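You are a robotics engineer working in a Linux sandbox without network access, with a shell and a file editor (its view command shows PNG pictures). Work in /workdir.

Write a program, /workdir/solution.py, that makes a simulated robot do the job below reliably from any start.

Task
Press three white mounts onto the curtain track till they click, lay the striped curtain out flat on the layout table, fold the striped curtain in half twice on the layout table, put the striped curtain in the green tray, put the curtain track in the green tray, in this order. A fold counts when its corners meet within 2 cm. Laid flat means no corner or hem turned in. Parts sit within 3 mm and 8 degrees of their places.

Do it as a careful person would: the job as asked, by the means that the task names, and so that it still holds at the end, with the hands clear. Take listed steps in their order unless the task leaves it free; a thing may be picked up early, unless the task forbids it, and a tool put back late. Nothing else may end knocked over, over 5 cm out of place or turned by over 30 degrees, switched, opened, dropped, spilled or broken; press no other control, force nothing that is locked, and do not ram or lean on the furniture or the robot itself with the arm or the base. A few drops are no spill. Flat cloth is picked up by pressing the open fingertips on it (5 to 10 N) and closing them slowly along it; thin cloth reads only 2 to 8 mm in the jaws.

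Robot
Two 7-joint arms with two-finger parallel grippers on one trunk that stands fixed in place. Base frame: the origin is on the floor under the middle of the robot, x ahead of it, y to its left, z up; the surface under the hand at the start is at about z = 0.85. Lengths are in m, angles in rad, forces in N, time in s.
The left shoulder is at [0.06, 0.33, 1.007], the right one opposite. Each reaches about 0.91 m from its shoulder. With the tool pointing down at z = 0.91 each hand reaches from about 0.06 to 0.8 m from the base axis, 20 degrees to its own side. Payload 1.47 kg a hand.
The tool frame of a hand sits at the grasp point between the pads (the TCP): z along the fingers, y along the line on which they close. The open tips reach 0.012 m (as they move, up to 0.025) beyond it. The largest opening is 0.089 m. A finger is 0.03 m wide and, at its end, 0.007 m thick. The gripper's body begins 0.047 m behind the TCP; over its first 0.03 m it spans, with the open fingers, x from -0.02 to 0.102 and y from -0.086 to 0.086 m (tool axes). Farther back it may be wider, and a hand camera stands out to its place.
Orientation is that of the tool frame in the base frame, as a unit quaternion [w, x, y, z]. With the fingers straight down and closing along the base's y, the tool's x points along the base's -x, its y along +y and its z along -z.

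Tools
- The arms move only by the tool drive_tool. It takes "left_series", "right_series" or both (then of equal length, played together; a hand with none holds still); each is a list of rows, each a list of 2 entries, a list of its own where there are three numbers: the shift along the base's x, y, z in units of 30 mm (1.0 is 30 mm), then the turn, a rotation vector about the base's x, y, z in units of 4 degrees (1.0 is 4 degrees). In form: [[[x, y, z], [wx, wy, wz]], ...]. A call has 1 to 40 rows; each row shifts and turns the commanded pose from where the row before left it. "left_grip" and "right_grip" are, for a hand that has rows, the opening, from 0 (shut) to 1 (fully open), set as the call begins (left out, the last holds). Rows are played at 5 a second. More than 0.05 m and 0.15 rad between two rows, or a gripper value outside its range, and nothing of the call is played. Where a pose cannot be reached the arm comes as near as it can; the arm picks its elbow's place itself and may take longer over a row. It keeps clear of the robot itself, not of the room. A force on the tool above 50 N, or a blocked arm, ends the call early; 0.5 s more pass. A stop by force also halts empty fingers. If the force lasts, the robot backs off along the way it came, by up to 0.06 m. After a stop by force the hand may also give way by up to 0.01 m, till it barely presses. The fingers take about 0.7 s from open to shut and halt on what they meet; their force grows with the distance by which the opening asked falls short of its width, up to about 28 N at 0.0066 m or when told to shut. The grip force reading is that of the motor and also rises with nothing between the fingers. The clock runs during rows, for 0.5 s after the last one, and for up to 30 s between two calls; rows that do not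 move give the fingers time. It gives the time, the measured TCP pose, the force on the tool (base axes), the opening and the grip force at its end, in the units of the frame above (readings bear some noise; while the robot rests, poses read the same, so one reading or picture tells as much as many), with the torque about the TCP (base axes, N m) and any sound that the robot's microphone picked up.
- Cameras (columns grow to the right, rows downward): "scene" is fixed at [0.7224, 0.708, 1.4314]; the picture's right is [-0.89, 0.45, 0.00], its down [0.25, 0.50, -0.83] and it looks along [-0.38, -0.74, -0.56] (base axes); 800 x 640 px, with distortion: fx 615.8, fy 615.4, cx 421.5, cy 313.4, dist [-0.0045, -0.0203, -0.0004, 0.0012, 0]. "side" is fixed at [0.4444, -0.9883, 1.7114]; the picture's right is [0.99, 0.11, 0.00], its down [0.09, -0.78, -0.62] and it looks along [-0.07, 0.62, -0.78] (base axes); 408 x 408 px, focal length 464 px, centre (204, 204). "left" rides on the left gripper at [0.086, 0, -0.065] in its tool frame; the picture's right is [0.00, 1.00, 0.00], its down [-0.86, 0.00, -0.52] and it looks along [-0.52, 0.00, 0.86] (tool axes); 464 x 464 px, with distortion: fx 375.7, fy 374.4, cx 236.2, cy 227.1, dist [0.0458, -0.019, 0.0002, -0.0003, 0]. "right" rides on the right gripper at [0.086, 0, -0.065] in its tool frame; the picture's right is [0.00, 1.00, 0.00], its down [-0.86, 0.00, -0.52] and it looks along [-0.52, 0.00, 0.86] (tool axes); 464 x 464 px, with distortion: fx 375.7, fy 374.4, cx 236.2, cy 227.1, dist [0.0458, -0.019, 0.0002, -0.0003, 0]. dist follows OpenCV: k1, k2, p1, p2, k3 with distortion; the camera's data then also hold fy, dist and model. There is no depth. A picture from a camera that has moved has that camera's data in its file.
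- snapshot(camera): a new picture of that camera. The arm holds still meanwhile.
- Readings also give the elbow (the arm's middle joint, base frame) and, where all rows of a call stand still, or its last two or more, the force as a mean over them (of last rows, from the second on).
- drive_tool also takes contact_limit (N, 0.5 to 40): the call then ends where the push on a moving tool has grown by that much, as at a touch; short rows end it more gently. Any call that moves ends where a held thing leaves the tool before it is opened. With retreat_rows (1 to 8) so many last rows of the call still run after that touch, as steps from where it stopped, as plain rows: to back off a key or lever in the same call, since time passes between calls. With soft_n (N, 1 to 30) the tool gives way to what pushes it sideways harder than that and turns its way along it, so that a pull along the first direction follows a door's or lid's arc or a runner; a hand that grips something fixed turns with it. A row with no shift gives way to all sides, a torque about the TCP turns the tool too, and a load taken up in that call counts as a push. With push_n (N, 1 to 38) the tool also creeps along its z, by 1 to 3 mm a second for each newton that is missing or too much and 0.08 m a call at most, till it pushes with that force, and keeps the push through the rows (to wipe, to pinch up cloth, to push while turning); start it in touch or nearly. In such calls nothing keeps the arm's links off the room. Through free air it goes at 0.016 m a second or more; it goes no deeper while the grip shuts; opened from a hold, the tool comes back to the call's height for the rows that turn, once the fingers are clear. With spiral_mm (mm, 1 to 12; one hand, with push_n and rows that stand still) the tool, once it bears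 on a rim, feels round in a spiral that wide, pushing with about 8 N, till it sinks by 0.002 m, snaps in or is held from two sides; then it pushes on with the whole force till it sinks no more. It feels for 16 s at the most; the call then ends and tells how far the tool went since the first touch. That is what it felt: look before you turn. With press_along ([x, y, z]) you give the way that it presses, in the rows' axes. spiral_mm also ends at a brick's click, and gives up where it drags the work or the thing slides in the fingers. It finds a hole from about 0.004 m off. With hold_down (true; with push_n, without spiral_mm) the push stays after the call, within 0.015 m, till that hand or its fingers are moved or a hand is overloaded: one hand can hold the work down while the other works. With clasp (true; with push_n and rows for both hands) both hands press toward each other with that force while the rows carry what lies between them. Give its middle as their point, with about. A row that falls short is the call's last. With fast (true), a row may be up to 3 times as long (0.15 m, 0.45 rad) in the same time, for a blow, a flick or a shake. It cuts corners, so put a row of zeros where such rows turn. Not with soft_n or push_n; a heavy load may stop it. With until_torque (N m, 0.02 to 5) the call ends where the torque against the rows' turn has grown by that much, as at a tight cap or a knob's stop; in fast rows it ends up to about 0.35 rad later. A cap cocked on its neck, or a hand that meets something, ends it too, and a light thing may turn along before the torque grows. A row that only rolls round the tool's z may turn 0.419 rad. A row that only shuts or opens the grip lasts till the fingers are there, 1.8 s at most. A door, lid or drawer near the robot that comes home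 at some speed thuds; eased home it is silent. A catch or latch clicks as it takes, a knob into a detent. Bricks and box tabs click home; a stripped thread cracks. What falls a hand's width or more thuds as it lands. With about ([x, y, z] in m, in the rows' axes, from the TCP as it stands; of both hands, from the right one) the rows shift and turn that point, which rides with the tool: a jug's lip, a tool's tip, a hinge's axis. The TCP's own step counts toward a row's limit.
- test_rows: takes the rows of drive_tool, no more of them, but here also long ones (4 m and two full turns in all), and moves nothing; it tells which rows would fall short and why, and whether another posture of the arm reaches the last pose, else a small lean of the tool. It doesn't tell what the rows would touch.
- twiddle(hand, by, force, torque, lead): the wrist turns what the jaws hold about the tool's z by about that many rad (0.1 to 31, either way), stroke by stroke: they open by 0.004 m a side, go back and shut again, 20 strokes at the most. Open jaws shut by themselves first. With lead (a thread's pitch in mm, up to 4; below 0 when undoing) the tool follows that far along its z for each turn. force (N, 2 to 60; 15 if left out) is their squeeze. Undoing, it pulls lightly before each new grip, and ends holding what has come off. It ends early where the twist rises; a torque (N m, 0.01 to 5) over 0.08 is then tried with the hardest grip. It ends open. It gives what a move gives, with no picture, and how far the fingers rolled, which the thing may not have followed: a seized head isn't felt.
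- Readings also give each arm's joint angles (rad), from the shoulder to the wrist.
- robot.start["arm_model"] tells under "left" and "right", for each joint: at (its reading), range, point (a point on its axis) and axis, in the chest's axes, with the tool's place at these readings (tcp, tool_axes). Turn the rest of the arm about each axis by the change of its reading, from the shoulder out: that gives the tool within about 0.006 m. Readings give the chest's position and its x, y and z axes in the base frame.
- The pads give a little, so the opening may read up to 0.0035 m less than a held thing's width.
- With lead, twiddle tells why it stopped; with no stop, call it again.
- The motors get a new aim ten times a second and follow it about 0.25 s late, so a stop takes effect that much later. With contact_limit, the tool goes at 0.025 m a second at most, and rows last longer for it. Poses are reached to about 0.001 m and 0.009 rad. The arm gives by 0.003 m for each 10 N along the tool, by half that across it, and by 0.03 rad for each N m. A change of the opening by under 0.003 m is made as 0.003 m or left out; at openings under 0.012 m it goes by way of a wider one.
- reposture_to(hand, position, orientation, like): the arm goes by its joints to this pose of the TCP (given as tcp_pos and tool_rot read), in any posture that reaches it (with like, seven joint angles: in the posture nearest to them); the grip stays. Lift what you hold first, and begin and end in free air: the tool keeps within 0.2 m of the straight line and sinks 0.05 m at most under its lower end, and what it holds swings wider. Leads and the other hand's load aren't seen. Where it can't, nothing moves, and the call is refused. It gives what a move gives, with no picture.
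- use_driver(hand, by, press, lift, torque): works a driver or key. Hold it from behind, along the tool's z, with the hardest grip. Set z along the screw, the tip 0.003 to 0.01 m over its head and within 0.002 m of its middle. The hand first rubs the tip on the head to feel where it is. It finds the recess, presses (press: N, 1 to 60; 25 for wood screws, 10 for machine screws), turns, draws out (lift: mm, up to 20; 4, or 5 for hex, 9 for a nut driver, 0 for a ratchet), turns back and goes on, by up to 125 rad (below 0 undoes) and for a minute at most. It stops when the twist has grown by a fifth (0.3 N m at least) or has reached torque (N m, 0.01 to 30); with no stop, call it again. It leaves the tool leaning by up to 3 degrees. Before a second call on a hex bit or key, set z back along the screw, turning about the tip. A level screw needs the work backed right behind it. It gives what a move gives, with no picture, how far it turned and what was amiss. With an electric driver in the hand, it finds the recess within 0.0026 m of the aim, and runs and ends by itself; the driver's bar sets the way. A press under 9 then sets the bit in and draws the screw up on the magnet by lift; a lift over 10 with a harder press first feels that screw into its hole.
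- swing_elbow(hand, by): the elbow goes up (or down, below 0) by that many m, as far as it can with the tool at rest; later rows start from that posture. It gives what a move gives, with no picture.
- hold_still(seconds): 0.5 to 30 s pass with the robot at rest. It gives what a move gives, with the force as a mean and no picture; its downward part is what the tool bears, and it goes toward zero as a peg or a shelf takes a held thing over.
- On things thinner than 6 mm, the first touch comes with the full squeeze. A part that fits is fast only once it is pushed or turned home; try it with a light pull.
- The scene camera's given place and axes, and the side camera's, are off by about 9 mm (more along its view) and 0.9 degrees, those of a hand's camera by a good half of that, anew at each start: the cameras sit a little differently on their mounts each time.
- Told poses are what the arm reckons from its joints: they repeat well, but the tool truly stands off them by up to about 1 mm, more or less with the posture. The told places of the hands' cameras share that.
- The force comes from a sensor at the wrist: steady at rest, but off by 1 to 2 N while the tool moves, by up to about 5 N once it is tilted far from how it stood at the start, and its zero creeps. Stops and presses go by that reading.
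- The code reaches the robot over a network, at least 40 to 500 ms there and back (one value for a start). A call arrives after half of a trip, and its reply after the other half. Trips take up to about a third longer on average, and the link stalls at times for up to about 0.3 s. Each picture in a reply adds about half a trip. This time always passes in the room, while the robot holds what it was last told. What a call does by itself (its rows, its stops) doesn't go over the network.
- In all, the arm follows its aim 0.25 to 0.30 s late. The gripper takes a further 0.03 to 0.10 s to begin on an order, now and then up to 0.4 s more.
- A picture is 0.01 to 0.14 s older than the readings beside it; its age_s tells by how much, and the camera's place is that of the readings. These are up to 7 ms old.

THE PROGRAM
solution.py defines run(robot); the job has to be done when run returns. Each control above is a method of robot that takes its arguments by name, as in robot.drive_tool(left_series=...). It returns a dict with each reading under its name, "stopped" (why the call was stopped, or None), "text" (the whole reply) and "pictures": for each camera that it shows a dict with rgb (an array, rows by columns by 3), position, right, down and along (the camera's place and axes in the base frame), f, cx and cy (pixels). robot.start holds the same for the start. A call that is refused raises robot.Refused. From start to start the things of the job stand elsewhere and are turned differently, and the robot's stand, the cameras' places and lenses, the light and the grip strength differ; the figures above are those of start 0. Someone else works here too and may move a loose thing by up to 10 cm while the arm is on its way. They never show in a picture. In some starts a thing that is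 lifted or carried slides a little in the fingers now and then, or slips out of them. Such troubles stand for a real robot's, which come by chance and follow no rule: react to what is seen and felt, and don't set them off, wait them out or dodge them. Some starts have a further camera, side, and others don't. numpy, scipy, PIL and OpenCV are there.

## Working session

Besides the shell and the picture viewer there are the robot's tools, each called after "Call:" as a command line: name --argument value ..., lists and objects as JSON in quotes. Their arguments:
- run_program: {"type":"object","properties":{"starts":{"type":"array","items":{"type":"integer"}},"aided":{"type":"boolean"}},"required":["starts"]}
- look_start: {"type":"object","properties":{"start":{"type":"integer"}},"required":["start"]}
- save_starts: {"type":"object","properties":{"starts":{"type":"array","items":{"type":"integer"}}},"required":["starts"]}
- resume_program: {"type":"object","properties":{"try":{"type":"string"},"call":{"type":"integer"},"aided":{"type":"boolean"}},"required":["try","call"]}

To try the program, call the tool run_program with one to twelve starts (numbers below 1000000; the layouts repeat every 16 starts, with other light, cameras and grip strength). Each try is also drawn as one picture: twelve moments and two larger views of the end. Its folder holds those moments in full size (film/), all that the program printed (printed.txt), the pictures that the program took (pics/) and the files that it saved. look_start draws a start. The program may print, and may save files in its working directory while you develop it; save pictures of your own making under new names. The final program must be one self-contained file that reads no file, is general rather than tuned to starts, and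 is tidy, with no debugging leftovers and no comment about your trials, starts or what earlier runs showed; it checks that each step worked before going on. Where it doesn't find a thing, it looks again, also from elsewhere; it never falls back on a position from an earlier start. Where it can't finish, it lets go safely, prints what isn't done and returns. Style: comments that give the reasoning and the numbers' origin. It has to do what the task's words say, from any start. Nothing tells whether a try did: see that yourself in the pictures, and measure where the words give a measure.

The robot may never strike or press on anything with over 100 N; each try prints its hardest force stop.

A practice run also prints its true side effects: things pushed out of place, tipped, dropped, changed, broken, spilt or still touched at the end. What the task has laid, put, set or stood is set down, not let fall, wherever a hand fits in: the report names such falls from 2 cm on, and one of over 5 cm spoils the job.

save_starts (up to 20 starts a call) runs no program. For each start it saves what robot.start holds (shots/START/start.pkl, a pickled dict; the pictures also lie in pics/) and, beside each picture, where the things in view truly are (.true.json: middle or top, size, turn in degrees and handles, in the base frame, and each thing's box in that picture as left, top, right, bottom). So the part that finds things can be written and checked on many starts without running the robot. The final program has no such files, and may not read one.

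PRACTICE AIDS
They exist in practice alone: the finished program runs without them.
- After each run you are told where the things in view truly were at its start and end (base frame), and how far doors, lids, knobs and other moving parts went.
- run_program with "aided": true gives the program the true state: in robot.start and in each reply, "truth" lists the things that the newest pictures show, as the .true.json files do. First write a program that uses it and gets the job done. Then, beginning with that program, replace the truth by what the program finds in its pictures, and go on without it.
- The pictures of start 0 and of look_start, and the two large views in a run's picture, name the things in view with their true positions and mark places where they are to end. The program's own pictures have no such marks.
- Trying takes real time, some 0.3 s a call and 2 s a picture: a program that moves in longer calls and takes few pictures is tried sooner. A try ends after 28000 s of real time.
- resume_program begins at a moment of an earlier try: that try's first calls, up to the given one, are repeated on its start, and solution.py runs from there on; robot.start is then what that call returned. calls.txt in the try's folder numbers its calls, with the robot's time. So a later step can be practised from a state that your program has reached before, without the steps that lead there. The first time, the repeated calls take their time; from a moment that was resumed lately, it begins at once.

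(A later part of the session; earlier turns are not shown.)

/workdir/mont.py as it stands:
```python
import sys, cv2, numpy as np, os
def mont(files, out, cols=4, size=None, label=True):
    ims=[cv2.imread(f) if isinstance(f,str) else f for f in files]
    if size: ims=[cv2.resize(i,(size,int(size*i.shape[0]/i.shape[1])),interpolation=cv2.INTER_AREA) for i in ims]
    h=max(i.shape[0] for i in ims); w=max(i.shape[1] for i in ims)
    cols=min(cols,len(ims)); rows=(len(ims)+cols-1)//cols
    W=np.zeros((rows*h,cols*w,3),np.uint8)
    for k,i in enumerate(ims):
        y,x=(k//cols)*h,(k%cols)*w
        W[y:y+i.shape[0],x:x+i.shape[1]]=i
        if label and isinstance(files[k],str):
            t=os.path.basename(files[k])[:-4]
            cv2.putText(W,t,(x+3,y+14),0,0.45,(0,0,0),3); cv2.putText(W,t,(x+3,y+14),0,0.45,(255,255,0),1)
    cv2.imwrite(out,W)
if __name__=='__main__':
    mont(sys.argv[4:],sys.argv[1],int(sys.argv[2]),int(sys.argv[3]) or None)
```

```bash
cd /workdir; cat prog/70_curtain.py; cat prog/80_run.py
```

```text
# ---------------------------------------------------------------------------------- the curtain

PINCH_Z = TABLE + 0.029     # the fingertips are just above flat cloth
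STRADDLE = 0.04             # opening for a pinch: one finger on the cloth, one on the bare table
BITE = 0.01                 # how far inside both edges a corner is pinched
FLAP = 0.028                # a corner that is brushed out ends this far ahead of the fingertips
TUCK = {'left': 0.028, 'right': 0.043}      # cloth that a pinch must gather to take the lower of two layers too


@dataclass
class Pinch:
    """A pinch at one end of an edge. The jaws take an arch of cloth, with the tip hanging down."""
    pose: Pose
    along: float        # the direction in which the edge leaves it
    lies: int           # 1: the cloth lies to the left of that direction, -1: right, 0: unknown

    @staticmethod
    def across(corner, k):
        """Across a corner, for its edge k. Only a small triangle then stands in the jaws, and
        the hem between two such pinches cannot flop over."""
        along, other = corner.edges[k], corner.edges[1 - k]
        return Pinch(Pose(at_height(corner.xy + BITE * (along + other), PINCH_Z), heading(along - other)),
                     heading(along), int(np.sign(normal(along) @ other)))


@dataclass
class Edge:
    """An edge held by both corners. The jaws stay parallel to cloth that hangs, and turn by an
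    eighth either way to follow the corners' diagonals when it trails."""
    middle: np.ndarray      # between the two TCPs
    direction: float        # from the right hand to the left
    gap: float
    trail: float            # 1: the cloth lies to the left of that direction, -1: right, 0: hangs

    def pose(self, hand, turns=0):
        """`turns` counts the half turns by which the hand differs from having its camera outside."""
        side = SIDE[hand]
        return within_reach(hand, Pose(
            self.middle + at_height(side * self.gap / 2 * unit(self.direction), 0),
            self.direction + PI * (side > 0) + side * self.trail * PI / 4 + PI * turns))

    def toward(self, other, t):
        return Edge(*(a + t * (b - a) for a, b in zip(vars(self).values(), vars(other).values())))

    def ahead(self):
        """The level direction away from the trailing cloth."""
        return -np.sign(self.trail) * normal(unit(self.direction))

    def moved(self, ahead, height, trail=1.0):
        """Shifted ahead, with the fingertips that high, and a share of the jaws' turn."""
        return replace(self, trail=trail * self.trail, middle=at_height(
            self.middle[:2] + ahead * self.ahead(), TABLE + TIP + height))


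@dataclass
class Hold:
    """A way for the two hands to take an edge."""
    cost: float
    length: float
    poses: dict
    turns: dict         # as in Edge.pose
    trails: dict        # as Edge.trail, for each hand's own pinch

    def through(self, *edges):
        return {hand: [edge.pose(hand, self.turns[hand]) for edge in edges] for hand in HANDS}


def holds(pinches, length, cost=0.0):
    """The ways in which both arms can take these two pinches and then hold them side by side."""
    hanging = Edge(np.array([0.4, 0, 0.9]), PI / 2, length, 0)
    for pair in (dict(zip(HANDS, pinches)), dict(zip(HANDS, pinches[::-1]))):
        turn = wrap(PI / 2 - heading(pair['left'].pose.p - pair['right'].pose.p))
        poses, turns = {}, {}
        for hand, pinch in pair.items():
            # The edge has to end up running straight across to the other hand.
            change = wrap(pinch.along - pinch.pose.yaw) + turn \
                + wrap(-SIDE[hand] * PI / 2 - pinch.along - turn)
            for extra in (PI, 0):
                start = legal(hand, replace(pinch.pose, yaw=pinch.pose.yaw + extra))
                count = round((start.yaw + change - hanging.pose(hand).yaw) / PI)
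                end = hanging.pose(hand, count)
                if feasible(hand, start, end) and abs(legal(hand, end).yaw - end.yaw) < 1:
                    poses[hand], turns[hand] = start, count
        if len(turns) == 2 and abs(turn) < 1.9:
            yield Hold(cost + 0.2 * abs(turn), length, poses, turns,
                       {hand: -SIDE[hand] * pair[hand].lies for hand in HANDS})


class CurtainWork:
    """Laying out, folding and stowing the striped curtain."""

    def __init__(self, arms, table):
        self.arms, self.table = arms, table
        self.near = table.plan.xy[table.to_curtain == 0].mean(0)
        self.handled = False

    def look(self):
        """The curtain from above, with the hands clear of it."""
        for attempt in range(4):
            hand = 'left' if self.near[1] > -0.12 else 'right'
            self.arms.travel({hand: overhead((np.clip(self.near[0] - 0.08, 0.32, 0.46), self.near[1]), 1.33)})
            cloth = Cloth([self.arms.look(hand)], self.near, self.table)
            if not cloth.found:
                cloth = Cloth(self.arms.survey(attempt), (0.5, 0), self.table)
            if cloth.found:
                self.near = cloth.centre
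                if cloth.whole or attempt:
                    return cloth
        raise GiveUp('the curtain is nowhere to be seen')

    def holding(self, hands):
        return all(0.0006 < self.arms.width(hand) < 0.02 for hand in hands)

    def pinch(self, poses, opening=STRADDLE, shift=None):
        """Take the cloth at these poses; if a hand gets none, all let go."""
        arms = self.arms
        if not arms.travel({hand: pose.z(0.945) for hand, pose in poses.items()}, opening):
            return False
        arms.move({hand: legal(hand, pose) for hand, pose in poses.items()}, step=0.03)
        arms.stay(poses, rest=2, push_n=7)
        if shift is None:
            arms.stay(poses, 0, rest=2, push_n=7)
        else:
            for gap in np.linspace(opening, 0, 5)[1:]:
                arms.move({hand: arms.pose(hand).at(arms.pose(hand).p + at_height(shift / 4, 0)) for hand in poses}, gap, push_n=7)
        arms.move({hand: arms.pose(hand).up(0.008) for hand in poses}, rest=2)
        if not self.holding(poses):
            self.release(poses)
            return False
        self.handled = True
        return True

    def release(self, hands):
        """Open wide, so that the arch in the jaws can spread, and lift the hands away."""
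        self.arms.stay(hands, 0.06)
        self.arms.rise()

    def pat(self, poses):
        """Press with shut fingertips where the cloth was pinched, for it keeps the arch."""
        self.arms.stay(poses, 0)
        self.arms.move({hand: pose.z(PINCH_Z + 0.002) for hand, pose in poses.items()}, step=0.02)
        self.arms.stay(poses, rest=4, push_n=6)
        self.arms.rise()

    def lead(self, paths, **options):
        """Move the held cloth; if it slips from a hand, lower it and let go."""
        self.arms.move(paths, step=0.03, **options)
        if self.holding(paths):
            return True
        self.arms.move({hand: self.arms.pose(hand).z(PINCH_Z + 0.02) for hand in paths})
        self.release(paths)
        return False

    def held_edge(self, trail=0):
        left, right = (self.arms.pose(hand).p for hand in HANDS)
        return Edge((left + right) / 2, heading(left - right), norm((left - right)[:2]), trail)

    # -- laying out

    def lay_flat(self):
        """Returns the curtain once it lies flat, with a short side where the hands can take it."""
        lays = 0        # since it was last drawn or shaken out
        for attempt in range(16):
            cloth = self.look()
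            if cloth.flaw() < 0.013 and any(self.fold_holds(cloth)):
                return cloth
            ways = list(self.lay_holds(cloth))
            if ways and (lays == 0 or (lays < 4 and cloth.spread() > 0.7)):
                self.lay(min(ways, key=lambda hold: hold.cost))
                lays += 1
            else:
                (self.shake_out if self.handled else self.drag)(cloth)
                lays = 0
        raise GiveUp('the curtain is not flat')

    def drag(self, cloth):
        """Draw the heap out by the right end of its tape, which frees the two left corners."""
        ends = cloth.tape_ends()
        start = ends[0] if ends else cloth.centre
        goal = np.array([min(self.table.edge + 0.29, 0.46), -0.18])
        if start[1] < -0.1:
            start, goal = ends[1] if ends else start, np.array([0.5, 0.3])
        pose = Pose(at_height(start, PINCH_Z), PI / 2)
        if self.pinch({'left': pose}, 0.035):
            here = self.arms.pose('left')
            if self.lead({'left': [here.z(0.905), here.at(at_height(goal, 0.905))]}):
                self.release(['left'])

    def shake_out(self, cloth):
        """Lift the curtain by the top layer near a corner till its folds fall open, and trail it
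        across the table. Both fingers stand on the cloth, so they do not scoop up lower layers."""
        spots = [corner.xy + 0.018 * sum(corner.edges) for corner in cloth.corners()] + (cloth.tape_ends() or [])
        tip = cloth.outline[norm(cloth.outline - cloth.centre).argmax()]
        spots.append(tip + 0.025 * (cloth.centre - tip) / norm(cloth.centre - tip))
        ways = [(hand, pose) for xy in spots for hand in HANDS for turn in (PI / 2, -PI / 2)
                for pose in [within_reach(hand, Pose(at_height(xy, PINCH_Z + 0.004), heading(cloth.centre - xy)))]
                if feasible(hand, pose)]
        hand, pose = ways[0]
        if not self.pinch({hand: pose}, 0.026):
            return
        here = self.arms.pose(hand)
        top, low, end = (within_reach(hand, Pose(p, here.yaw)) for p in (
            [0.38, 0.25, 1.33], [0.45, -0.05, 0.98], [0.47, -0.17, 0.895]))
        self.near = np.array([0.43, 0.08])
        if self.lead({hand: [here.z(1.1), top]}, rest=4) and self.lead({hand: [low, end]}):
            self.release([hand])

    def pull_aside(self, track):
        """Move the heap by 8 cm, to where there is most room."""
        cloth = self.look()
        shift = max(ring(0, 0.08), key=lambda shift: min(self.table.room(cloth.outline + shift),
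                                                         track.distance(cloth.outline + shift).min()))
        if self.pinch({'left': Pose(at_height(cloth.centre, PINCH_Z), PI)}):
            lifted = self.arms.pose('left').z(CLEAR)
            if self.lead({'left': [lifted, lifted.at(lifted.p + at_height(shift, 0)).z(0.92)]}):
                self.release(['left'])

    @staticmethod
    def lay_holds(cloth):
        """Ways to lift the curtain by an edge; a straight, short edge is the best."""
        corners = cloth.corners()
        for i, a in enumerate(corners):
            for b in corners[:i]:
                gap = norm(b.xy - a.xy)
                toward = (b.xy - a.xy) / gap
                ka, kb = np.argmax(np.array(a.edges) @ toward), np.argmax(np.array(b.edges) @ -toward)
                bent = 2 - a.edges[ka] @ toward + b.edges[kb] @ toward
                tapes = (a.tape is not None) + (b.tape is not None)
                length = CLOTH_SHORT if tapes == 1 else CLOTH_LONG
                fits = all(c.tape is None or (c.tape == k) == (tapes == 2) for c, k in ((a, ka), (b, kb)))
                if fits and 0.14 < gap < length + 0.025 and bent < 1:
                    yield from holds([Pinch.across(a, ka), Pinch.across(b, kb)], length,
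                                     bent + (tapes != 1))
        ends = cloth.tape_ends()
        if ends and norm(ends[1] - ends[0]) > 0.25:
            along = heading(ends[1] - ends[0])
            yield from holds([Pinch(Pose(at_height(xy, PINCH_Z), along + k * PI), along + k * PI, 0)
                              for k, xy in enumerate(ends)], CLOTH_LONG, 3)

    def lay(self, hold):
        """Lift the curtain by an edge till it hangs free, pull that edge straight, and draw it
        forward and down so that the rest trails out flat behind."""
        arms, drop = self.arms, CLOTH_LONG + CLOTH_SHORT - hold.length
        if not self.pinch(hold.poses):
            return
        # A long edge goes to the left, which brings the short edge at its right within reach.
        foot = Edge(np.array([min(self.table.edge + 0.07, 0.28), 0.1 * (drop < hold.length), 0]), PI / 2,
                    max(min(self.held_edge().gap, hold.length - 4 * BITE) - 0.01, 0.2), 1)
        paths = hold.through(foot.moved(0, drop - 0.05, 0), foot.moved(-0.05, drop + 0.01, 0))
        if not self.lead({hand: [arms.pose(hand).z(0.95)] + paths[hand] for hand in HANDS}):
            return
        arms.move(hold.through(replace(foot, gap=hold.length).moved(-0.05, drop + 0.01, 0)),
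                  contact_limit=3)
        foot.gap = self.held_edge().gap - 0.004
        arms.move(hold.through(foot.moved(-0.05, drop + 0.01, 0)), rest=2)
        end = foot.moved(drop - BITE, 0.012)
        if self.lead(hold.through(foot.moved(drop - 0.14, 0.055, 0.5), end)):
            self.brush_out(hold, end)
            self.release(HANDS)
        self.near = foot.middle[:2] + (drop / 2, 0)

    def brush_out(self, hold, edge, height=0.005):
        """A corner that has been turned over since it was pinched would stay turned in. Let go
        of it low down and brush it out with the finger that is behind it."""
        hands = [hand for hand in HANDS if hold.trails[hand] == -edge.trail]
        low = hold.through(edge.moved(0, height), replace(edge, gap=edge.gap + 2 * FLAP).moved(FLAP, height))
        if hands:
            self.arms.move({hand: low[hand][0] for hand in hands})
            self.arms.stay(hands, 0.02)
            self.arms.move({hand: low[hand][1] for hand in hands}, step=0.01)
            self.arms.move({hand: low[hand][1].up(0.02) for hand in hands})

    # -- folding

    @staticmethod
    def fold_holds(cloth):
        """Ways to take a short side of the flat curtain, with the cloth beyond the hands."""
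        box = cloth.quadrangle()[0]
        corners = [Corner(xy, [(other - xy) / norm(other - xy) for other in (box[(k + 1) % 4], box[k - 1])])
                   for k, xy in enumerate(box)]
        for k in range(4):
            length = norm(box[k] - box[k - 1])
            if length < norm(box[k - 1] - box[k - 2]):
                pinches = [Pinch.across(corners[k - 1], 0), Pinch.across(corners[k], 1)]
                yield from (hold for hold in holds(pinches, length) if hold.trails['left'] == -1)

    def lower_edge(self, foot, hold):
        """Hover 8 cm short of the edge that lies at about `foot`, and see where its corners are."""
        if not self.lead(hold.through(foot.moved(-0.08, 0.1, 0)), rest=1):
            return None
        corners = {}
        for hand in HANDS:
            inward = -SIDE[hand] * unit(foot.direction)
            guess = Corner(foot.pose(hand).p[:2] - 0.015 * inward, [-foot.ahead(), inward])
            corners[hand] = find_corner(self.arms.look(hand), guess, self.table)
        return replace(foot, middle=at_height(sum(corners.values()) / 2, 0),
                       direction=heading(corners['left'] - corners['right']))

    def first_fold(self, cloth):
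        """Lift the curtain by its near side till it hangs, lay its lower half out, and bring the
        upper half back over it. The held side is never turned over, so its corners fall where
        the fingers are. It is laid askew, so that both hands have room for the second fold."""
        ways = list(self.fold_holds(cloth))
        if not ways:
            return
        hold, drop = min(ways, key=lambda hold: hold.cost), CLOTH_LONG
        if not self.pinch(hold.poses):
            return
        start = self.held_edge(-1).moved(-0.02, 0.06)
        foot = Edge(np.array([max(self.table.edge + 0.135, 0.35), -0.06, 0]), PI / 2 + 0.6, start.gap - 0.002, -1)
        self.near = foot.moved(-drop / 4, 0).middle[:2]
        up = [start.toward(foot.moved(0.02, drop + 0.005, 0), t) for t in np.linspace(0, 1, 5)]
        # A little more than half is laid, so that the way back peels it up under tension.
        out = [foot.moved(-0.35 * drop, 0.66 * drop, 0), foot.moved(-0.62 * drop, 0.33 * drop, 0)]
        if self.lead(hold.through(*up), rest=4) and self.lead(hold.through(*out)):
            end = self.lower_edge(foot, hold)
            if end:
                end = replace(end, gap=end.gap - 0.003, middle=end.middle + at_height(0.007 * unit(end.direction), 0))
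            if end and self.lead(hold.through(end.moved(-BITE - 0.015, 0.04), end.moved(-BITE - 0.005, 0.014))):
                self.release(HANDS)
                self.pat({hand: self.arms.pose(hand) for hand in HANDS})

    def second_fold(self, cloth):
        """Turn the right half over onto the left; two layers would part if they hung."""
        arms, box = self.arms, cloth.quadrangle()[0]
        box = np.roll(box, -np.argmin((box + np.roll(box, -1, 0))[:, 1]), 0)
        start, foot = (Edge(at_height((near + far) / 2, 0), heading(far - near), norm(box[1] - box[0]) - 0.028, trail)
                       for near, far, trail in ((box[0], box[1], 1), (box[3], box[2], -1)))
        self.near = foot.moved(-CLOTH_SHORT / 4, 0).middle[:2]
        hold = Hold(0, 0, {}, {'left': 0, 'right': -1}, {})

        def inside(edge, *steps):
            return {hand: hold.through(*(edge.moved(ahead - TUCK[hand], height, 0) for ahead, height in steps))[hand]
                    for hand in HANDS}

        poses = {hand: path[0] for hand, path in inside(start, (0.026, 0.004)).items()}
        # The arc is 0.35 of the length high: at a half, the lower part would be lifted too.
        if not (self.pinch(poses, 0.052, -0.026 * start.ahead())
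                and self.lead(inside(start, (-0.015, 0.045), (-0.055, 0.09), (-0.12, 0.108)))):
            return
        end = self.lower_edge(foot, hold)
        if end and self.lead(inside(end, (-0.016, 0.06), (0, 0.014))):
            arms.move(inside(end, (0.008, 0.014)), 0.018)
            arms.move(inside(end, (TUCK['right'] + 0.028, 0.014)), step=0.01)
            arms.rise()

    def fold_twice(self):
        """Lay the curtain flat and fold it; returns it as it then lies, and whether that is right."""
        cloth = self.lay_flat()
        for folds, fold in enumerate((self.first_fold, self.second_fold)):
            for _ in range(3):      # a pinch that takes nothing leaves it as it was
                fold(cloth)
                cloth = self.look()
                if cloth.flaw(folds) > 0.02:
                    break
            if not self.well_folded(cloth, folds + 1):
                return cloth, False
        return cloth, True

    def well_folded(self, cloth, folds):
        return cloth.flaw(folds) < 0.035

    # -- stowing

    def tray(self):
        for attempt in range(3):
            pictures = look_at_tray(self.arms) + (self.arms.survey(attempt) if attempt else [])
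            tray = find_tray(pictures, (0.46, -0.48))
            if tray:
                return tray
        raise GiveUp('the tray is nowhere to be seen')

    def tow(self, cloth, tray):
        """Draw the packet by the middle of its second crease over the rim and into the tray.
        It stays low and under tension all the way; if it hung, its layers would part."""
        box = cloth.quadrangle()[0]
        a, b = np.roll(box, -np.argmin((box + np.roll(box, -1, 0))[:, 1]), 0)[:2]
        inward = normal(b - a) / norm(b - a)
        if not self.pinch({'right': Pose(at_height((a + b) / 2 + 0.008 * inward, PINCH_Z), heading(b - a))},
                          STRADDLE, 0.02 * inward):
            return
        start = self.arms.pose('right')
        # A Bezier curve that sets out square to the crease and comes in square to the tray's side.
        knots = np.array([start.p[:2], start.p[:2] - 0.05 * inward, tray.across(0.26), tray.across(0.14)])
        points = [np.array([(1 - t) ** 3, 3 * t * (1 - t) ** 2, 3 * t * t * (1 - t), t ** 3]) @ knots
                  for t in np.linspace(0, 1, 12)[1:]] + [tray.across(v) for v in np.linspace(0.11, -0.1, 8)]
        path, tail = [], start.p[:2] + 0.1 * inward
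        for xy in points:
            # The packet follows like a trailer, and the jaws turn with it.
            tail = xy + 0.1 * (tail - xy) / norm(tail - xy)
            height = np.interp((xy - tray.centre) @ normal(unit(tray.angle)),
                               [-0.1, 0.03, 0.1, 0.17, 0.24], [0.02, 0.055, 0.085, 0.085, 0.02])
            path.append(Pose(at_height(xy, TABLE + TIP + height), start.yaw + wrap(heading(tail - xy) - heading(inward))))
        if self.lead({'right': path}):
            self.release(['right'])
        self.near = self.arms.pose('right').p[:2] + (0, 0.08)

    def stow(self, cloth):
        """Bring the packet into the tray; returns it as it then lies, and whether it is in."""
        for _ in range(3):
            tray = self.tray()
            self.tow(cloth, tray)
            cloth = self.look()
            if self.tray().holds(cloth.outline):
                return cloth, True
            if cloth.flaw(2) > 0.035:
                break
        return cloth, False
# ---------------------------------------------------------------------------------- the job

def run(robot):
    arms = Arms(robot)
    try:
        arms.calibrate()
        track = TrackWork(arms)
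        curtain = CurtainWork(arms, track.park_track())
        place = curtain.into_tray(curtain.fold_twice(curtain.lay_flat()))
        track.into_tray(place)
        print('Done.')
    except GiveUp as trouble:
        print(f'Not done: {trouble}.')
    arms.travel({})
```

```bash
cd /workdir; cat dev/var12.py; cat dev/t21.py; cat dev/off.py
```

```text
# full pipeline with data gathering; starts >= 16 first knock mounts over on purpose
class Late(Exception): pass
def close(self, cloth, z):
    self.arms.travel({'left': overhead((cloth.centre[0] - 0.03, cloth.centre[1]), z)}); self.arms.look('left')
_wf = CurtainWork.well_folded
def well_folded(self, cloth, folds):
    log('> checked', folds); close(self, cloth, 1.15 if folds == 1 else 1.07)
    t = [t for t in PROXY.truth or [] if t['name'] == 'striped curtain']
    if t:
        c = np.array(t[0]['own_corners']); g = [int(1000 * norm(c[i] - c[j])) for i in range(4) for j in range(i) if norm(c[i] - c[j]) < 0.12]
        print(f'F{folds} {g} flaw {cloth.flaw(folds):.3f}', end='; '); log('FOLD', folds, g)
    return _wf(self, cloth, folds)
CurtainWork.well_folded = well_folded
_call = Arms.call
def call(self, *a, **k):
    if PROXY.clock > LIMIT: raise Late()
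    return _call(self, *a, **k)
Arms.call = call
LIMIT = 680
def topple(arms, work):
    rng = np.random.default_rng(START)
    for k in range(2):
        scene = work.survey()
        up = [m for m in scene.loose if m.upright()]
        _, hand, mount, yaw, pitch, shift, room = work.choose(work.mount_grasps(scene, up), 'x')
        arms.travel({hand: mount.grasp(yaw, pitch, shift).drawn_back(0.055)}, JAWS)
        score, seen = inspect_mount(arms.look(hand), mount.head, scene.misleading)
        if work.take(hand, legal(hand, seen.grasp(yaw, pitch, shift)), MOUNT_HEAD):
            g = arms.pose(hand)
            spot = max((np.array([rng.uniform(0.45, 0.62), rng.uniform(-0.12, 0.12)]) for _ in range(6)), key=lambda xy: min(scene.room(xy[None], mount), 0.035))
            y = azimuth(hand, spot) + PI + rng.uniform(-1.8, 1.8)
            end = legal(hand, Pose(at_height(spot, 0.915), y, -rng.uniform(0.7, 0.9) * unit(y)))
            work.carry(hand, [g.up(LIFT), end], MOUNT_HEAD); work.let_go(hand)
def run(robot):
    arms = Arms(robot); arms.calibrate(); work = TrackWork(arms)
    try:
        if START >= 16: topple(arms, work)
        curtain = CurtainWork(arms, work.park_track()); print('parked at %d;' % PROXY.clock, end=' ')
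        for cycle in range(3):
            cloth, ok = curtain.fold_twice(); print('t%d' % PROXY.clock, end='; ')
            if ok and (cycle or PROXY.clock > 380): break
            curtain.shake_out(cloth)
        cloth, inside = curtain.stow(cloth); print('in tray', inside, end='; ')
        work.into_tray(curtain.tray()); print('done')
    except GiveUp as t: print('Not done', t)
    except Late: return print('late')
    arms.travel({})
from off import *
def table_of(run):
    p = f'/workdir/runs/{run}/table.pkl'
    if not os.path.exists(p):
        ev = events(run); k = [i for i, e in enumerate(ev) if any(a.startswith('< cloth') for a in e['after'])][0]
        sv = [i for i, e in enumerate(ev[:k]) if any(a.startswith('< scene') for a in e['after'])][-1]
        T = Table([epic(e) for e in ev[sv - 2:sv + 1]]); d = dict(T.__dict__); d['plan'] = dict(T.plan.__dict__); pickle.dump(d, open(p, 'wb'))
    d = pickle.load(open(p, 'rb')); T = Table.__new__(Table); T.__dict__.update(d); T.plan = Plan.__new__(Plan); T.plan.__dict__.update(d['plan']); return T
def show(c, p, e, half=0.25, W=460):
    im = plan_rgb(c.plan, [p], TABLE + 0.002); im[c.hem] = im[c.hem] // 2 + np.array([100, 0, 0], np.uint8); im[c.tape] = im[c.tape] // 2 + np.array([0, 100, 0], np.uint8)
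    for q in c.outline[::2]: cv2.circle(im, px(c.plan, q), 0, (0, 0, 0))
    for k in c.corners(): cv2.circle(im, px(c.plan, k.xy), 8, (0, 255, 255), 2)
    i, j = np.round(c.plan.index((c.outline.min(0) + c.outline.max(0)) / 2)).astype(int); n = int(half * 1000)
    im = cv2.copyMakeBorder(im, n, n, n, n, cv2.BORDER_CONSTANT)[i:i + 2 * n, j:j + 2 * n]
    return tag(cv2.resize(flip(im), (W, W)), p.name)
if __name__ == '__main__':
    ims = []
    for spec in sys.argv[1:]:
        run, ns = spec.split(':'); a, b = run.split('.'); run = f'{int(a):03d}_start{b}'; ev = {e['n']: e for e in events(run)}
        for n in ns.split(','):
            e = ev[int(n)]; p = epic(e); c = Cloth([p], e['curtain'][:, :2].mean(0), table_of(run)); ims.append(show(c, p, e))
    mont(ims, '/workdir/view/m.png', 3)
# offline helpers: load saved pictures as Picture objects
import sys, glob, os, json, re, pickle, time, ast
sys.path.insert(0, '/workdir')
for _f in sorted(glob.glob('/workdir/prog/*.py')): exec(compile(open(_f).read(), _f, 'exec'))
def log(*a):
    if os.environ.get('V'): print(*a)
from tools import load, tag, highs
from mont import mont
def tool_of(d):
    r, dn, al = (np.array(d[k], float) for k in ('right', 'down', 'along'))
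    x = -0.857 * dn - 0.515 * al; z = -0.515 * dn + 0.857 * al
    p = d['position'] - 0.086 * x + 0.065 * z
    n = math.hypot(z[0], z[1]); lean = z[:2] / max(n, 1e-9) * math.atan2(n, -z[2])
    F = Pose(p, 0, lean).axes().T @ np.array([x, r, z]).T
    return Pose(p, -math.atan2(F[1, 0], F[0, 0]), lean)
def hand_of(f): return 'right' if 'right' in os.path.basename(f) else 'left'
def handpics(run): return [f for f in sorted(glob.glob(f'/workdir/runs/{run}/pics/*.png')) if re.search('left|right', os.path.basename(f))]
_cal = {}
def cal(run):
    p = f'/workdir/runs/{run}/cal.pkl'
    if not os.path.exists(p):
        shots = [(hand_of(f), Picture(load(f), tool_of(load(f)), OPEN)) for f in (handpics(run)[:8] if run < '007' else handpics(run)[2:10])]
        pickle.dump(camera_errors(shots), open(p, 'wb'))
    return pickle.load(open(p, 'rb'))
def pic(f, opening=OPEN):
    run = f.split('/')[-3]; d = load(f); P = Picture(d, tool_of(d), opening, cal(run)[hand_of(f)]); P.rgb = d['rgb']; P.name = run[2:].replace('_start', '.') + ' ' + os.path.basename(f)[:5]
    return P
def plan_rgb(plan, pics, z):
    out = np.zeros(plan.seen.shape + (3,), np.uint8); best = np.full(plan.seen.shape, np.inf)
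    for p in pics:
        uv = p.pixel(at_height(plan.xy, z)).astype(np.float32); off = norm(plan.xy - p.position[:2])
        use = (cv2.remap(p.clear(), uv[..., 0], uv[..., 1], cv2.INTER_NEAREST) > 0) & (off < best); best[use] = off[use]
        out[use] = cv2.remap(p.rgb[..., ::-1].copy(), uv[..., 0], uv[..., 1], cv2.INTER_CUBIC)[use]
    return out
def px(plan, xy): return tuple(int(v) for v in np.round(plan.index(xy)[::-1]))
def flip(im): return np.ascontiguousarray(im[::-1, ::-1])
def truth(n):
    T = {}
    for f in glob.glob(f'/workdir/shots/{n % 16}/pics/*.true.json'):
        d = json.load(open(f)); d = d if isinstance(d, list) else d.get('things', d)
        for t in d: T[(t['name'], str(t.get('centre', t.get('top'))))] = t
    return list(T.values())

def events(run):
    """snapshots of a dev run: dicts with n, file, opening, truth, before (trace lines before), after"""
    files = [f for f in handpics(run) if not os.path.basename(f).startswith('000')]; out = []; w = {'l': OPEN, 'r': OPEN}; stage = []; cur = None
    for l in open(f'/workdir/runs/{run}/log.txt'):
        m = re.match(r'\[(\d+) (\w+)', l)
        if m:
            cur = None
            for h in ('left', 'right'):
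                g = re.search(h + r"_grip': ([\d.]+)", l)
                if g: w[h[0]] = float(g.group(1)) * OPEN
            for h, v in re.findall(r'\| ([lr]) \[[^\]]*\] F\[[^\]]*\] w([\d.]+)', l): w[h] = float(v)
            if m.group(2) == 'snaps' and 'scene' not in l:
                f = files[len(out)]; cur = dict(n=int(m.group(1)), file=f, opening=w[hand_of(f)[0]], after=[], stage=stage[-1] if stage else '', run=run, mounts=[], track=None, curtain=None); out.append(cur)
        elif l.startswith('   J'): pass
        elif l.startswith('   T curtain'):
            if cur: cur['curtain'] = np.array(ast.literal_eval(l[l.index('[['):l.index(']]') + 2]))
        elif l.startswith('   T'):
            for name, c, y, t in re.findall(r'(track|mount) (\[[^\]]*\]) y(\S+) t(\d+)', l) if cur else []:
                v = (np.array(ast.literal_eval(c)), math.radians(float(y)), int(t))
                if name == 'track': cur['track'] = v
                else: cur['mounts'].append(v)
        else:
            if l.startswith('>') and not l.startswith('> find'): stage.append(l.split()[1])
            if cur: cur['after'].append(l.strip())
    return out
def epic(e):
    p = pic(e['file'], e['opening']); p.name = e['run'][1:].replace('_start', '.') + ' %d' % e['n']; return p
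def runs(*prefixes): return [os.path.basename(r) for p in prefixes for r in sorted(glob.glob(f'/workdir/runs/{p}_start*'), key=lambda r: int(r.split('start')[-1]))]
def nums(l): return np.array([float(x) for x in re.findall(r'-?\d+\.\d*(?:e-?\d+)?', l)])
```

```bash
cd /workdir; cat prog/60_track.py
```

```text
# ---------------------------------------------------------------------------------- track and mounts

LIFT = 0.042        # clears mounts and the tray's rim, yet a slip does no harm
JAWS = 0.042        # opening on the way down to a part: 8 mm of play a side or more
PITCHES = (0, -0.2, 0.2, -0.35, 0.35, -0.5, 0.5)    # tilting the fingers outward adds reach


def fingers(pose, opening=JAWS):
    """Points on the outline of the two fingertips."""
    return pose.drawn_back(-TIP).p[:2] + np.array(
        [side * (opening / 2 + out) * normal(unit(pose.yaw)) + along * FINGER / 2 * unit(pose.yaw)
         for side in (-1, 1) for out in (-0.006, 0.008) for along in (-1, 0, 1)])


class Scene:
    """Track, mounts and free room, as one survey shows them."""

    def __init__(self, pictures, first=None, mistaken=()):
        self.table = table = Table(pictures)
        self.track = find_track(pictures, (0.55, 0.0), (0.38, 0.65))
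        self.loose, self.bare = [], []
        if self.track is None:
            return
        plan, taken = table.plan, list(mistaken)
        for number in (-1, 0, 1):
            if has_mount(pictures, self.track.stud(number)):
                taken.append(self.track.stud(number))
            else:
                self.bare.append(number)
        for picture in pictures:
            for xy in find_mounts([picture], picture.position, 0.34):
                if all(norm(xy - other) > 0.015 for other in taken) and self.track.distance(xy) > 0.013:
                    taken.append(xy)
                    self.loose.append(Mount.resting(xy))
        away = lambda spots: np.min([norm(plan.xy - xy) for xy in spots], 0, initial=1) > 0.026
        cloth = (table.to_curtain == 0) | ((table.to_curtain < 0.035) & ~plan.wood & plan.seen & away(taken))
        self.to_cloth = plan.distance(cloth) - plan.distance(~cloth)
        # Whatever else is white before anything has been touched is paint.
        self.paint = first.paint if first else \
            (plan.grey > 0.3) & away(taken) & (self.track.distance(plan.xy) > 0.02)
        if len(self.loose) < len(self.bare):
            unknown = (plan.grey > 0.5) & ~self.misleading(plan.xy, plan.xy) & away(taken) \
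                & (table.clearance > 0.01) & (self.to_cloth > 0) & (plan.xy[..., 0] > table.edge)
            self.loose += self.toppled(pictures, plan.blurred(unknown, 0.006) > 0.3)

    def painted(self, xy):
        return self.table.plan.sample(self.paint, xy) > 0.5

    def misleading(self, ground, xy):
        return self.painted(ground) | (self.table.plan.sample(self.to_cloth, xy) < -0.01) \
            | (self.track.distance(xy) < TRACK_WIDTH / 2 + 0.001)

    def toppled(self, pictures, unknown):
        """As many mounts as are missing, from among the white patches that nothing explains."""
        fits = []
        for index in cv2.connectedComponentsWithStats(unknown.astype(np.uint8))[3][1:]:
            xy = self.table.plan.place(index[::-1])
            fits.append(max((inspect_mount(picture, xy, self.misleading) for picture in pictures
                             if abs(picture.position[1] - xy[1]) < 0.27),
                            key=lambda fit: fit[0], default=(0, None)))
        fits.sort(key=lambda fit: -fit[0])
        return [mount for score, mount in fits[:len(self.bare) - len(self.loose)] if score > 0.52]

    def room(self, points, mount=None, track=True):
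        """The least distance of the points from anything but that mount (and the track)."""
        gaps = [self.table.room(points), self.table.plan.sample(self.to_cloth, points).min()]
        gaps += [norm(points - other.head[:2]).min() - (0.013 if other.upright() else 0.02)
                 for other in self.loose if other is not mount]
        if track:
            gaps.append(self.track.distance(points).min() - TRACK_WIDTH / 2 - 0.002)
        return min(gaps)

    def way(self, start, end):
        """A point by way of which something carried low gets round the curtain."""
        def cost(via):
            line = np.concatenate([np.linspace(start, via, 20), np.linspace(via, end, 20)])
            gap = self.table.plan.sample(self.to_cloth, line)
            return norm(via - start) + norm(end - via) + np.maximum(0.06 - gap, 0).sum()
        return min([(start + end) / 2] + grid(np.arange(0.4, 0.65, 0.04), np.arange(-0.2, 0.4, 0.04)),
                   key=cost)


class TrackWork:
    """Everything that is done with the track and its mounts."""

    def __init__(self, arms):
        self.arms = arms
        self.first = None       # the scene before anything was touched
        self.mistaken = []      # spots that looked like a mount only from afar
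        self.misses = 0         # grasps in a row that failed; the next is then made another way

    def survey(self):
        """A scene with the track and all three mounts in it, or as many as can be found."""
        scenes = []
        for attempt in range(3):
            scene = Scene(self.arms.survey(attempt), self.first, self.mistaken)
            if scene.track:
                self.first = self.first or scene
                scenes.append(scene)
                if len(scene.loose) >= len(scene.bare):
                    break
        if not scenes:
            raise GiveUp('the track is nowhere to be seen')
        return max(scenes, key=lambda scene: len(scene.loose) - len(scene.bare))

    def fit_mounts(self):
        for _ in range(24):
            scene = self.survey()
            if not scene.bare and self.arms.clicks >= 3:
                return scene
            if not self.workable(scene.track):
                self.move_track(scene, self.work_place(scene))
            elif not scene.bare:
                self.press_all(scene.track)
            elif scene.loose:
                self.fit_one(scene)
            elif self.mistaken:
                self.mistaken = []
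            else:
                CurtainWork(self.arms, scene.table).pull_aside(scene.track)     # it may hide a mount
        raise GiveUp('not all mounts have clicked')

    @staticmethod
    def workable(track, spare=0.008):
        """Whether either hand gets above every stud with its fingers upright."""
        return all(reach_room(hand, Pose(at_height(track.stud(number), 0.93), 0)) > spare
                   for hand in HANDS for number in (-1, 1))

    def work_place(self, scene):
        places = [Track(xy, angle) for xy in grid(np.arange(0.38, 0.6, 0.02), np.arange(-0.12, 0.1, 0.03))
                  for angle in np.arange(0, PI, PI / 12)]
        return max((place for place in places if self.workable(place, 0.02)),
                   key=lambda place: min(scene.room(place.outline(), track=False), 0.06)
                   - 0.01 * norm(place.centre - scene.track.centre))

    def choose(self, ways, what):
        """The cheapest of these ways, or after misses one further down the list."""
        ways = sorted(ways, key=lambda way: way[0])
        if not ways:
            raise GiveUp(f'{what} is out of reach')
        return ways[3 * self.misses % len(ways)]

    # -- carrying

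    def take(self, hand, pose, width, opening=JAWS):
        """Go down round a part and shut the jaws; True if they hold something of that width.
        Cloth that is caught with it does not show in the width, but pulls at the hand."""
        arms = self.arms
        arms.settle({hand: pose.drawn_back(0.035)}, 0.001)
        if not arms.move({hand: pose}, opening, contact_limit=6):
            arms.stay([hand], 0, rest=2)
            if arms.holds(hand, width - 0.002, width + 0.001) and norm(arms.force(hand)[:2]) < 7:
                self.misses = 0
                return True
        self.misses += 1
        self.let_go(hand)
        return False

    def carry(self, hand, path, width):
        """False if the part has slipped out on the way."""
        self.arms.move({hand: path}, step=0.03, rest=1)
        return self.arms.holds(hand, width - 0.003, width + 0.003)

    def put_down(self, hand, pose):
        """Lower what the hand holds till it stands, let go and lift the hand clear."""
        self.arms.move({hand: pose.up(0.012)})
        self.arms.move({hand: pose.up(-0.008)}, contact_limit=4)
        self.let_go(hand)

    def let_go(self, hand):
        self.arms.stay([hand], min(self.arms.width(hand) + 0.014, JAWS))
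        self.arms.move({hand: self.arms.pose(hand).drawn_back(0.05)})

    # -- the track

    @staticmethod
    def track_grasp(centre, offset, yaw, pitch, roll=0.0):
        """A pose across the track, with the lowest corner of a fingertip 3 mm above the table."""
        tip = at_height(centre + offset * unit(yaw), TABLE + 0.0035 + FINGER / 2 * abs(pitch) + 0.016 * abs(roll))
        return Pose(tip, yaw, pitch * unit(yaw) + roll * normal(unit(yaw))).drawn_back(TIP)

    def track_grasps(self, scene, place, floor):
        """All ways (cost, hand, yaw, offset, pitch, roll, pose at the end) to move the track there."""
        # Clear of the studs, and as near the middle as may be, so that it hangs level.
        offsets = [way * offset for offset in (0.038, 0.075, 0.146) for way in (-1, 1)]
        yaws = (scene.track.angle, scene.track.angle + PI)
        for hand, yaw, offset, pitch, roll in product(HANDS, yaws, offsets, PITCHES, (0, -0.15, 0.15)):
            grasp = legal(hand, self.track_grasp(scene.track.centre, offset, yaw, pitch, roll))
            for turned in (place.angle, place.angle + PI):
                end = legal(hand, self.track_grasp(place.centre, offset, turned, pitch).up(floor - TABLE))
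                if feasible(hand, grasp.up(LIFT), end.up(LIFT)):
                    cramped = max(0.01 - scene.room(fingers(grasp), track=False), 0)
                    cost = 10 * abs(offset) + abs(pitch) + 5 * abs(roll) + 100 * cramped \
                        + 0.1 * abs(end.yaw - grasp.yaw)
                    yield cost, hand, yaw, offset, pitch, roll, end

    def move_track(self, scene, place, floor=TABLE):
        """Try once to move the track to a place; the next look tells whether that worked."""
        arms = self.arms
        _, hand, yaw, offset, pitch, roll, end = self.choose(self.track_grasps(scene, place, floor), 'the track')
        grasp = legal(hand, self.track_grasp(scene.track.centre, offset, yaw, pitch, roll))
        arms.travel({hand: grasp.drawn_back(0.08)}, JAWS)
        guess = Track(scene.track.centre + np.clip(offset, -0.075, 0.075) * unit(yaw), yaw)
        stretch = fit_track_edges([arms.look(hand)], guess, 0.022)
        if stretch is None:
            self.misses += 1
            return
        grasp = grasp.at(grasp.p + at_height(stretch.centre - guess.centre, 0))
        if self.take(hand, grasp, TRACK_WIDTH, 0.032 if roll else JAWS) \
                and self.carry(hand, [grasp.up(LIFT), end.z(grasp.p[2] + LIFT)], TRACK_WIDTH):
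            self.put_down(hand, end)

    def park_track(self):
        """Get the finished track out of the curtain's way, beyond the tray; returns the table."""
        for _ in range(8):
            scene = self.fit_mounts()
            if scene.track.outline()[:, 1].max() < -0.23:
                return scene.table
            places = [Track(xy, angle) for xy in grid(np.arange(0.5, 0.75, 0.01), (-0.41,))
                      for angle in (PI / 2 - 0.2, PI / 2, PI / 2 + 0.2)]
            self.move_track(scene, max(places, key=lambda place: -0.01 * place.centre[0]
                                       + min(scene.room(place.outline(), track=False), 0.06)))
        raise GiveUp('the track could not be moved out of the way')

    def into_tray(self, tray):
        """Lay the track along the left wall of the tray, beside the curtain."""
        place = Track(tray.across(0.094), tray.angle)
        for _ in range(8):
            scene = Scene(look_at_tray(self.arms), self.first)
            if scene.track is None:
                scene = self.survey()
            if tray.holds(scene.track.outline()):
                return
            self.move_track(scene, place, TRAY_FLOOR)
        raise GiveUp('the track is not in the tray')

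    # -- mounts

    @staticmethod
    def mount_grasps(scene, mounts):
        """All ways (cost, hand, mount, yaw, pitch, shift, room for the fingers) to take one of these."""
        for mount in mounts:
            yaws, pitches, shifts, best = np.arange(0, 2 * PI, PI / 12), PITCHES, (0, -0.008, 0.008), 0
            if mount.on_side():     # the fingers should point at its foot, to be tilted back later
                yaws, shifts, best = (heading(-mount.axis), heading(mount.axis)), (0,), 0.35
            elif not mount.upright():
                pitches, shifts, best = (0.2,), (0,), 0.2
            for yaw, pitch, shift in product(yaws, pitches, shifts):
                pose = mount.grasp(yaw, pitch, shift)
                room = scene.room(fingers(pose), mount)
                for hand in HANDS:
                    if feasible(hand, pose.up(LIFT)):
                        cost = 2 * abs(pitch - best) + 40 * abs(shift) + 100 * max(0.012 - room, 0) \
                            + norm(mount.head[:2] - SHOULDER[hand][:2]) - 0.1 * yaw_room(hand, pose) \
                            + 5 * (mount.axis[:2] @ unit(yaw) > 0.5)
                        yield cost, hand, mount, yaw, pitch, shift, room

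    def fit_one(self, scene):
        """Try once to fit a mount, or first to stand it where it can be taken upright."""
        arms, mounts = self.arms, scene.loose
        for _ in range(3):
            _, hand, mount, yaw, pitch, shift, room = self.choose(self.mount_grasps(scene, mounts), 'a mount')
            if room < 0.002 and scene.track.distance(mount.head[:2]) < 0.045:
                return self.move_track(scene, self.work_place(scene))
            arms.travel({hand: mount.grasp(yaw, pitch, shift).drawn_back(0.055)}, JAWS)
            score, seen = inspect_mount(arms.look(hand), mount.head, scene.misleading)
            if score < 0.5:
                return self.mistaken.append(mount.head[:2])
            if seen.axis @ mount.axis > 0.9:
                break
            scene.loose[scene.loose.index(mount)], mounts = seen, [seen]
        else:
            return None
        if seen.on_side():
            yaw += wrap(heading(seen.axis) - heading(mount.axis))
        if not self.take(hand, legal(hand, seen.grasp(yaw, pitch, shift)), MOUNT_HEAD):
            return None
        mount.head, mount.axis, grasp = seen.head, seen.axis, arms.pose(hand)
        if not (seen.upright() and pitch == 0 and self.seat(scene, hand, mount, grasp)) \
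                and arms.holds(hand, MOUNT_HEAD - 0.004, MOUNT_HEAD + 0.004):
            self.stand_mount(scene, hand, mount, grasp)
        return None

    def stand_mount(self, scene, hand, mount, grasp):
        """Set the held mount on a free spot where it is easy to take. One that has toppled is
        tilted back by 1 rad or more on the way, and drops onto its foot (or side) from there."""
        here = self.arms.pose(hand)
        behind = np.array([0, 0] if mount.upright() else [0, 0.05, 0.1])[:, None]   # room for the hand
        spot = max(grid(np.arange(0.5, 0.68, 0.02), np.arange(-0.1, 0.3, 0.02) * SIDE[hand]),
                   key=lambda xy: min(scene.room(xy - behind * unit(azimuth(hand, xy)), mount), 0.06)
                   + min(reach_room(hand, Pose(at_height(xy, 0.93), 0)), 0.04)
                   - 0.02 * norm(xy - here.p[:2]) - 0.03 * scene.painted(ring(xy, 0.015)).mean())
        end = here.at(at_height(spot, grasp.p[2]))
        if mount.axis[:2] @ unit(grasp.yaw) > 0.5:      # could only be taken the wrong way round
            end = replace(end, yaw=azimuth(hand, spot) + SIDE[hand] * PI / 2)
        elif not mount.upright():
            pitch = max(grasp.lean @ unit(grasp.yaw) - ON_SIDE, -1.0)
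            end = pitched(Mount.resting(spot).head, azimuth(hand, spot) + PI, pitch, norm(mount.head - grasp.p))
        end = legal(hand, end)
        if self.carry(hand, [here.z(grasp.p[2] + LIFT), end.up(LIFT)], MOUNT_HEAD):
            self.put_down(hand, end)

    def seat(self, scene, hand, mount, grasp):
        """Put the held mount on a bare stud and press it; False if the hand still has it."""
        arms, track = self.arms, scene.track
        # The jaws centre the mount between them; along their width it stays where it stood.
        offset = (grasp.p - mount.head)[:2] @ unit(grasp.yaw)
        below_tcp = grasp.p[2] - TABLE - MOUNT_HEIGHT
        dot = find_held_mount(arms.look(hand), below_tcp, abs(offset) + 0.005)
        # Hover across the track and 25 mm past the stud, so that the camera sees it.
        hovers = [(number, legal(hand, Pose(at_height(track.stud(number) + (0.025 + offset) * unit(yaw),
                                                      grasp.p[2] + LIFT), yaw)))
                  for number in scene.bare for yaw in (track.angle - PI / 2, track.angle + PI / 2)]
        number, hover = max(hovers, key=lambda way: min(yaw_room(hand, way[1]), 0.8)
                            + min(reach_room(hand, way[1]), 0.02) * 30
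                            - 0.05 * abs(way[1].yaw - grasp.yaw))
        via = grasp.toward(hover, 0.5).at(at_height(scene.way(grasp.p[:2], hover.p[:2]), hover.p[2]))
        if not (self.carry(hand, [grasp.up(LIFT), via, hover], MOUNT_HEAD) and arms.settle({hand: hover}, 0.003)):
            return False
        picture = arms.look(hand)
        stud, dot_now = find_stud(picture, track, number), find_held_mount(picture, below_tcp, 0.02)
        # If the mount has slid in the jaws, one picture cannot tell which way.
        slid = dot is not None and (dot_now is None or norm(dot_now - dot) > 0.0035)
        if stud is None or slid:
            return False
        home = hover.at(at_height(stud + offset * unit(hover.yaw), grasp.p[2] + TRACK_TOP - TABLE))
        start = home.up(STUD_HEIGHT + 0.003)
        arms.move({hand: [home.z(hover.p[2]), start]}, rest=1)
        arms.settle({hand: start}, 0.0004)
        if not (arms.arrived({hand: start}, 0.0015) and self.press(hand, home)):
            return False
        self.let_go(hand)
        return True

    def press(self, hand, home):
        """Press the held mount till it clicks; True if it has gone down over the stud."""
        arms, clicks = self.arms, self.arms.clicks
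        down = lambda: arms.pose(hand).p[2] < home.p[2] + 0.003
        arms.move({hand: home.up(0.001)}, contact_limit=4)
        if not down():      # it bears on the stud's top or chamfer
            arms.stay([hand], push_n=25, spiral_mm=4)
        for force in (25, 35):
            if arms.clicks == clicks and down():
                arms.stay([hand], rest=5, push_n=force)
        return arms.holds(hand, MOUNT_HEAD - 0.004, MOUNT_HEAD + 0.004) and (arms.clicks > clicks or down())

    def press_all(self, track):
        """Press the mounts that sit on the studs with shut fingertips till all have clicked."""
        arms = self.arms
        for number in (-1, 0, 1):
            if arms.clicks < 3:
                hand = 'left' if track.stud(number)[1] > 0 else 'right'
                top = Pose(at_height(track.stud(number), TRACK_TOP + MOUNT_HEIGHT + TIP), PI)
                arms.travel({hand: top.up(0.015)}, 0)
                arms.move({hand: legal(hand, top)}, contact_limit=4)
                arms.stay([hand], rest=5, push_n=30)
        arms.clicks = max(arms.clicks, 3)       # what takes 30 N without a sound is home already


def look_at_tray(arms):
    arms.travel({'right': overhead((0.48, -0.46), 1.3)})
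    return [arms.look('right')]
```

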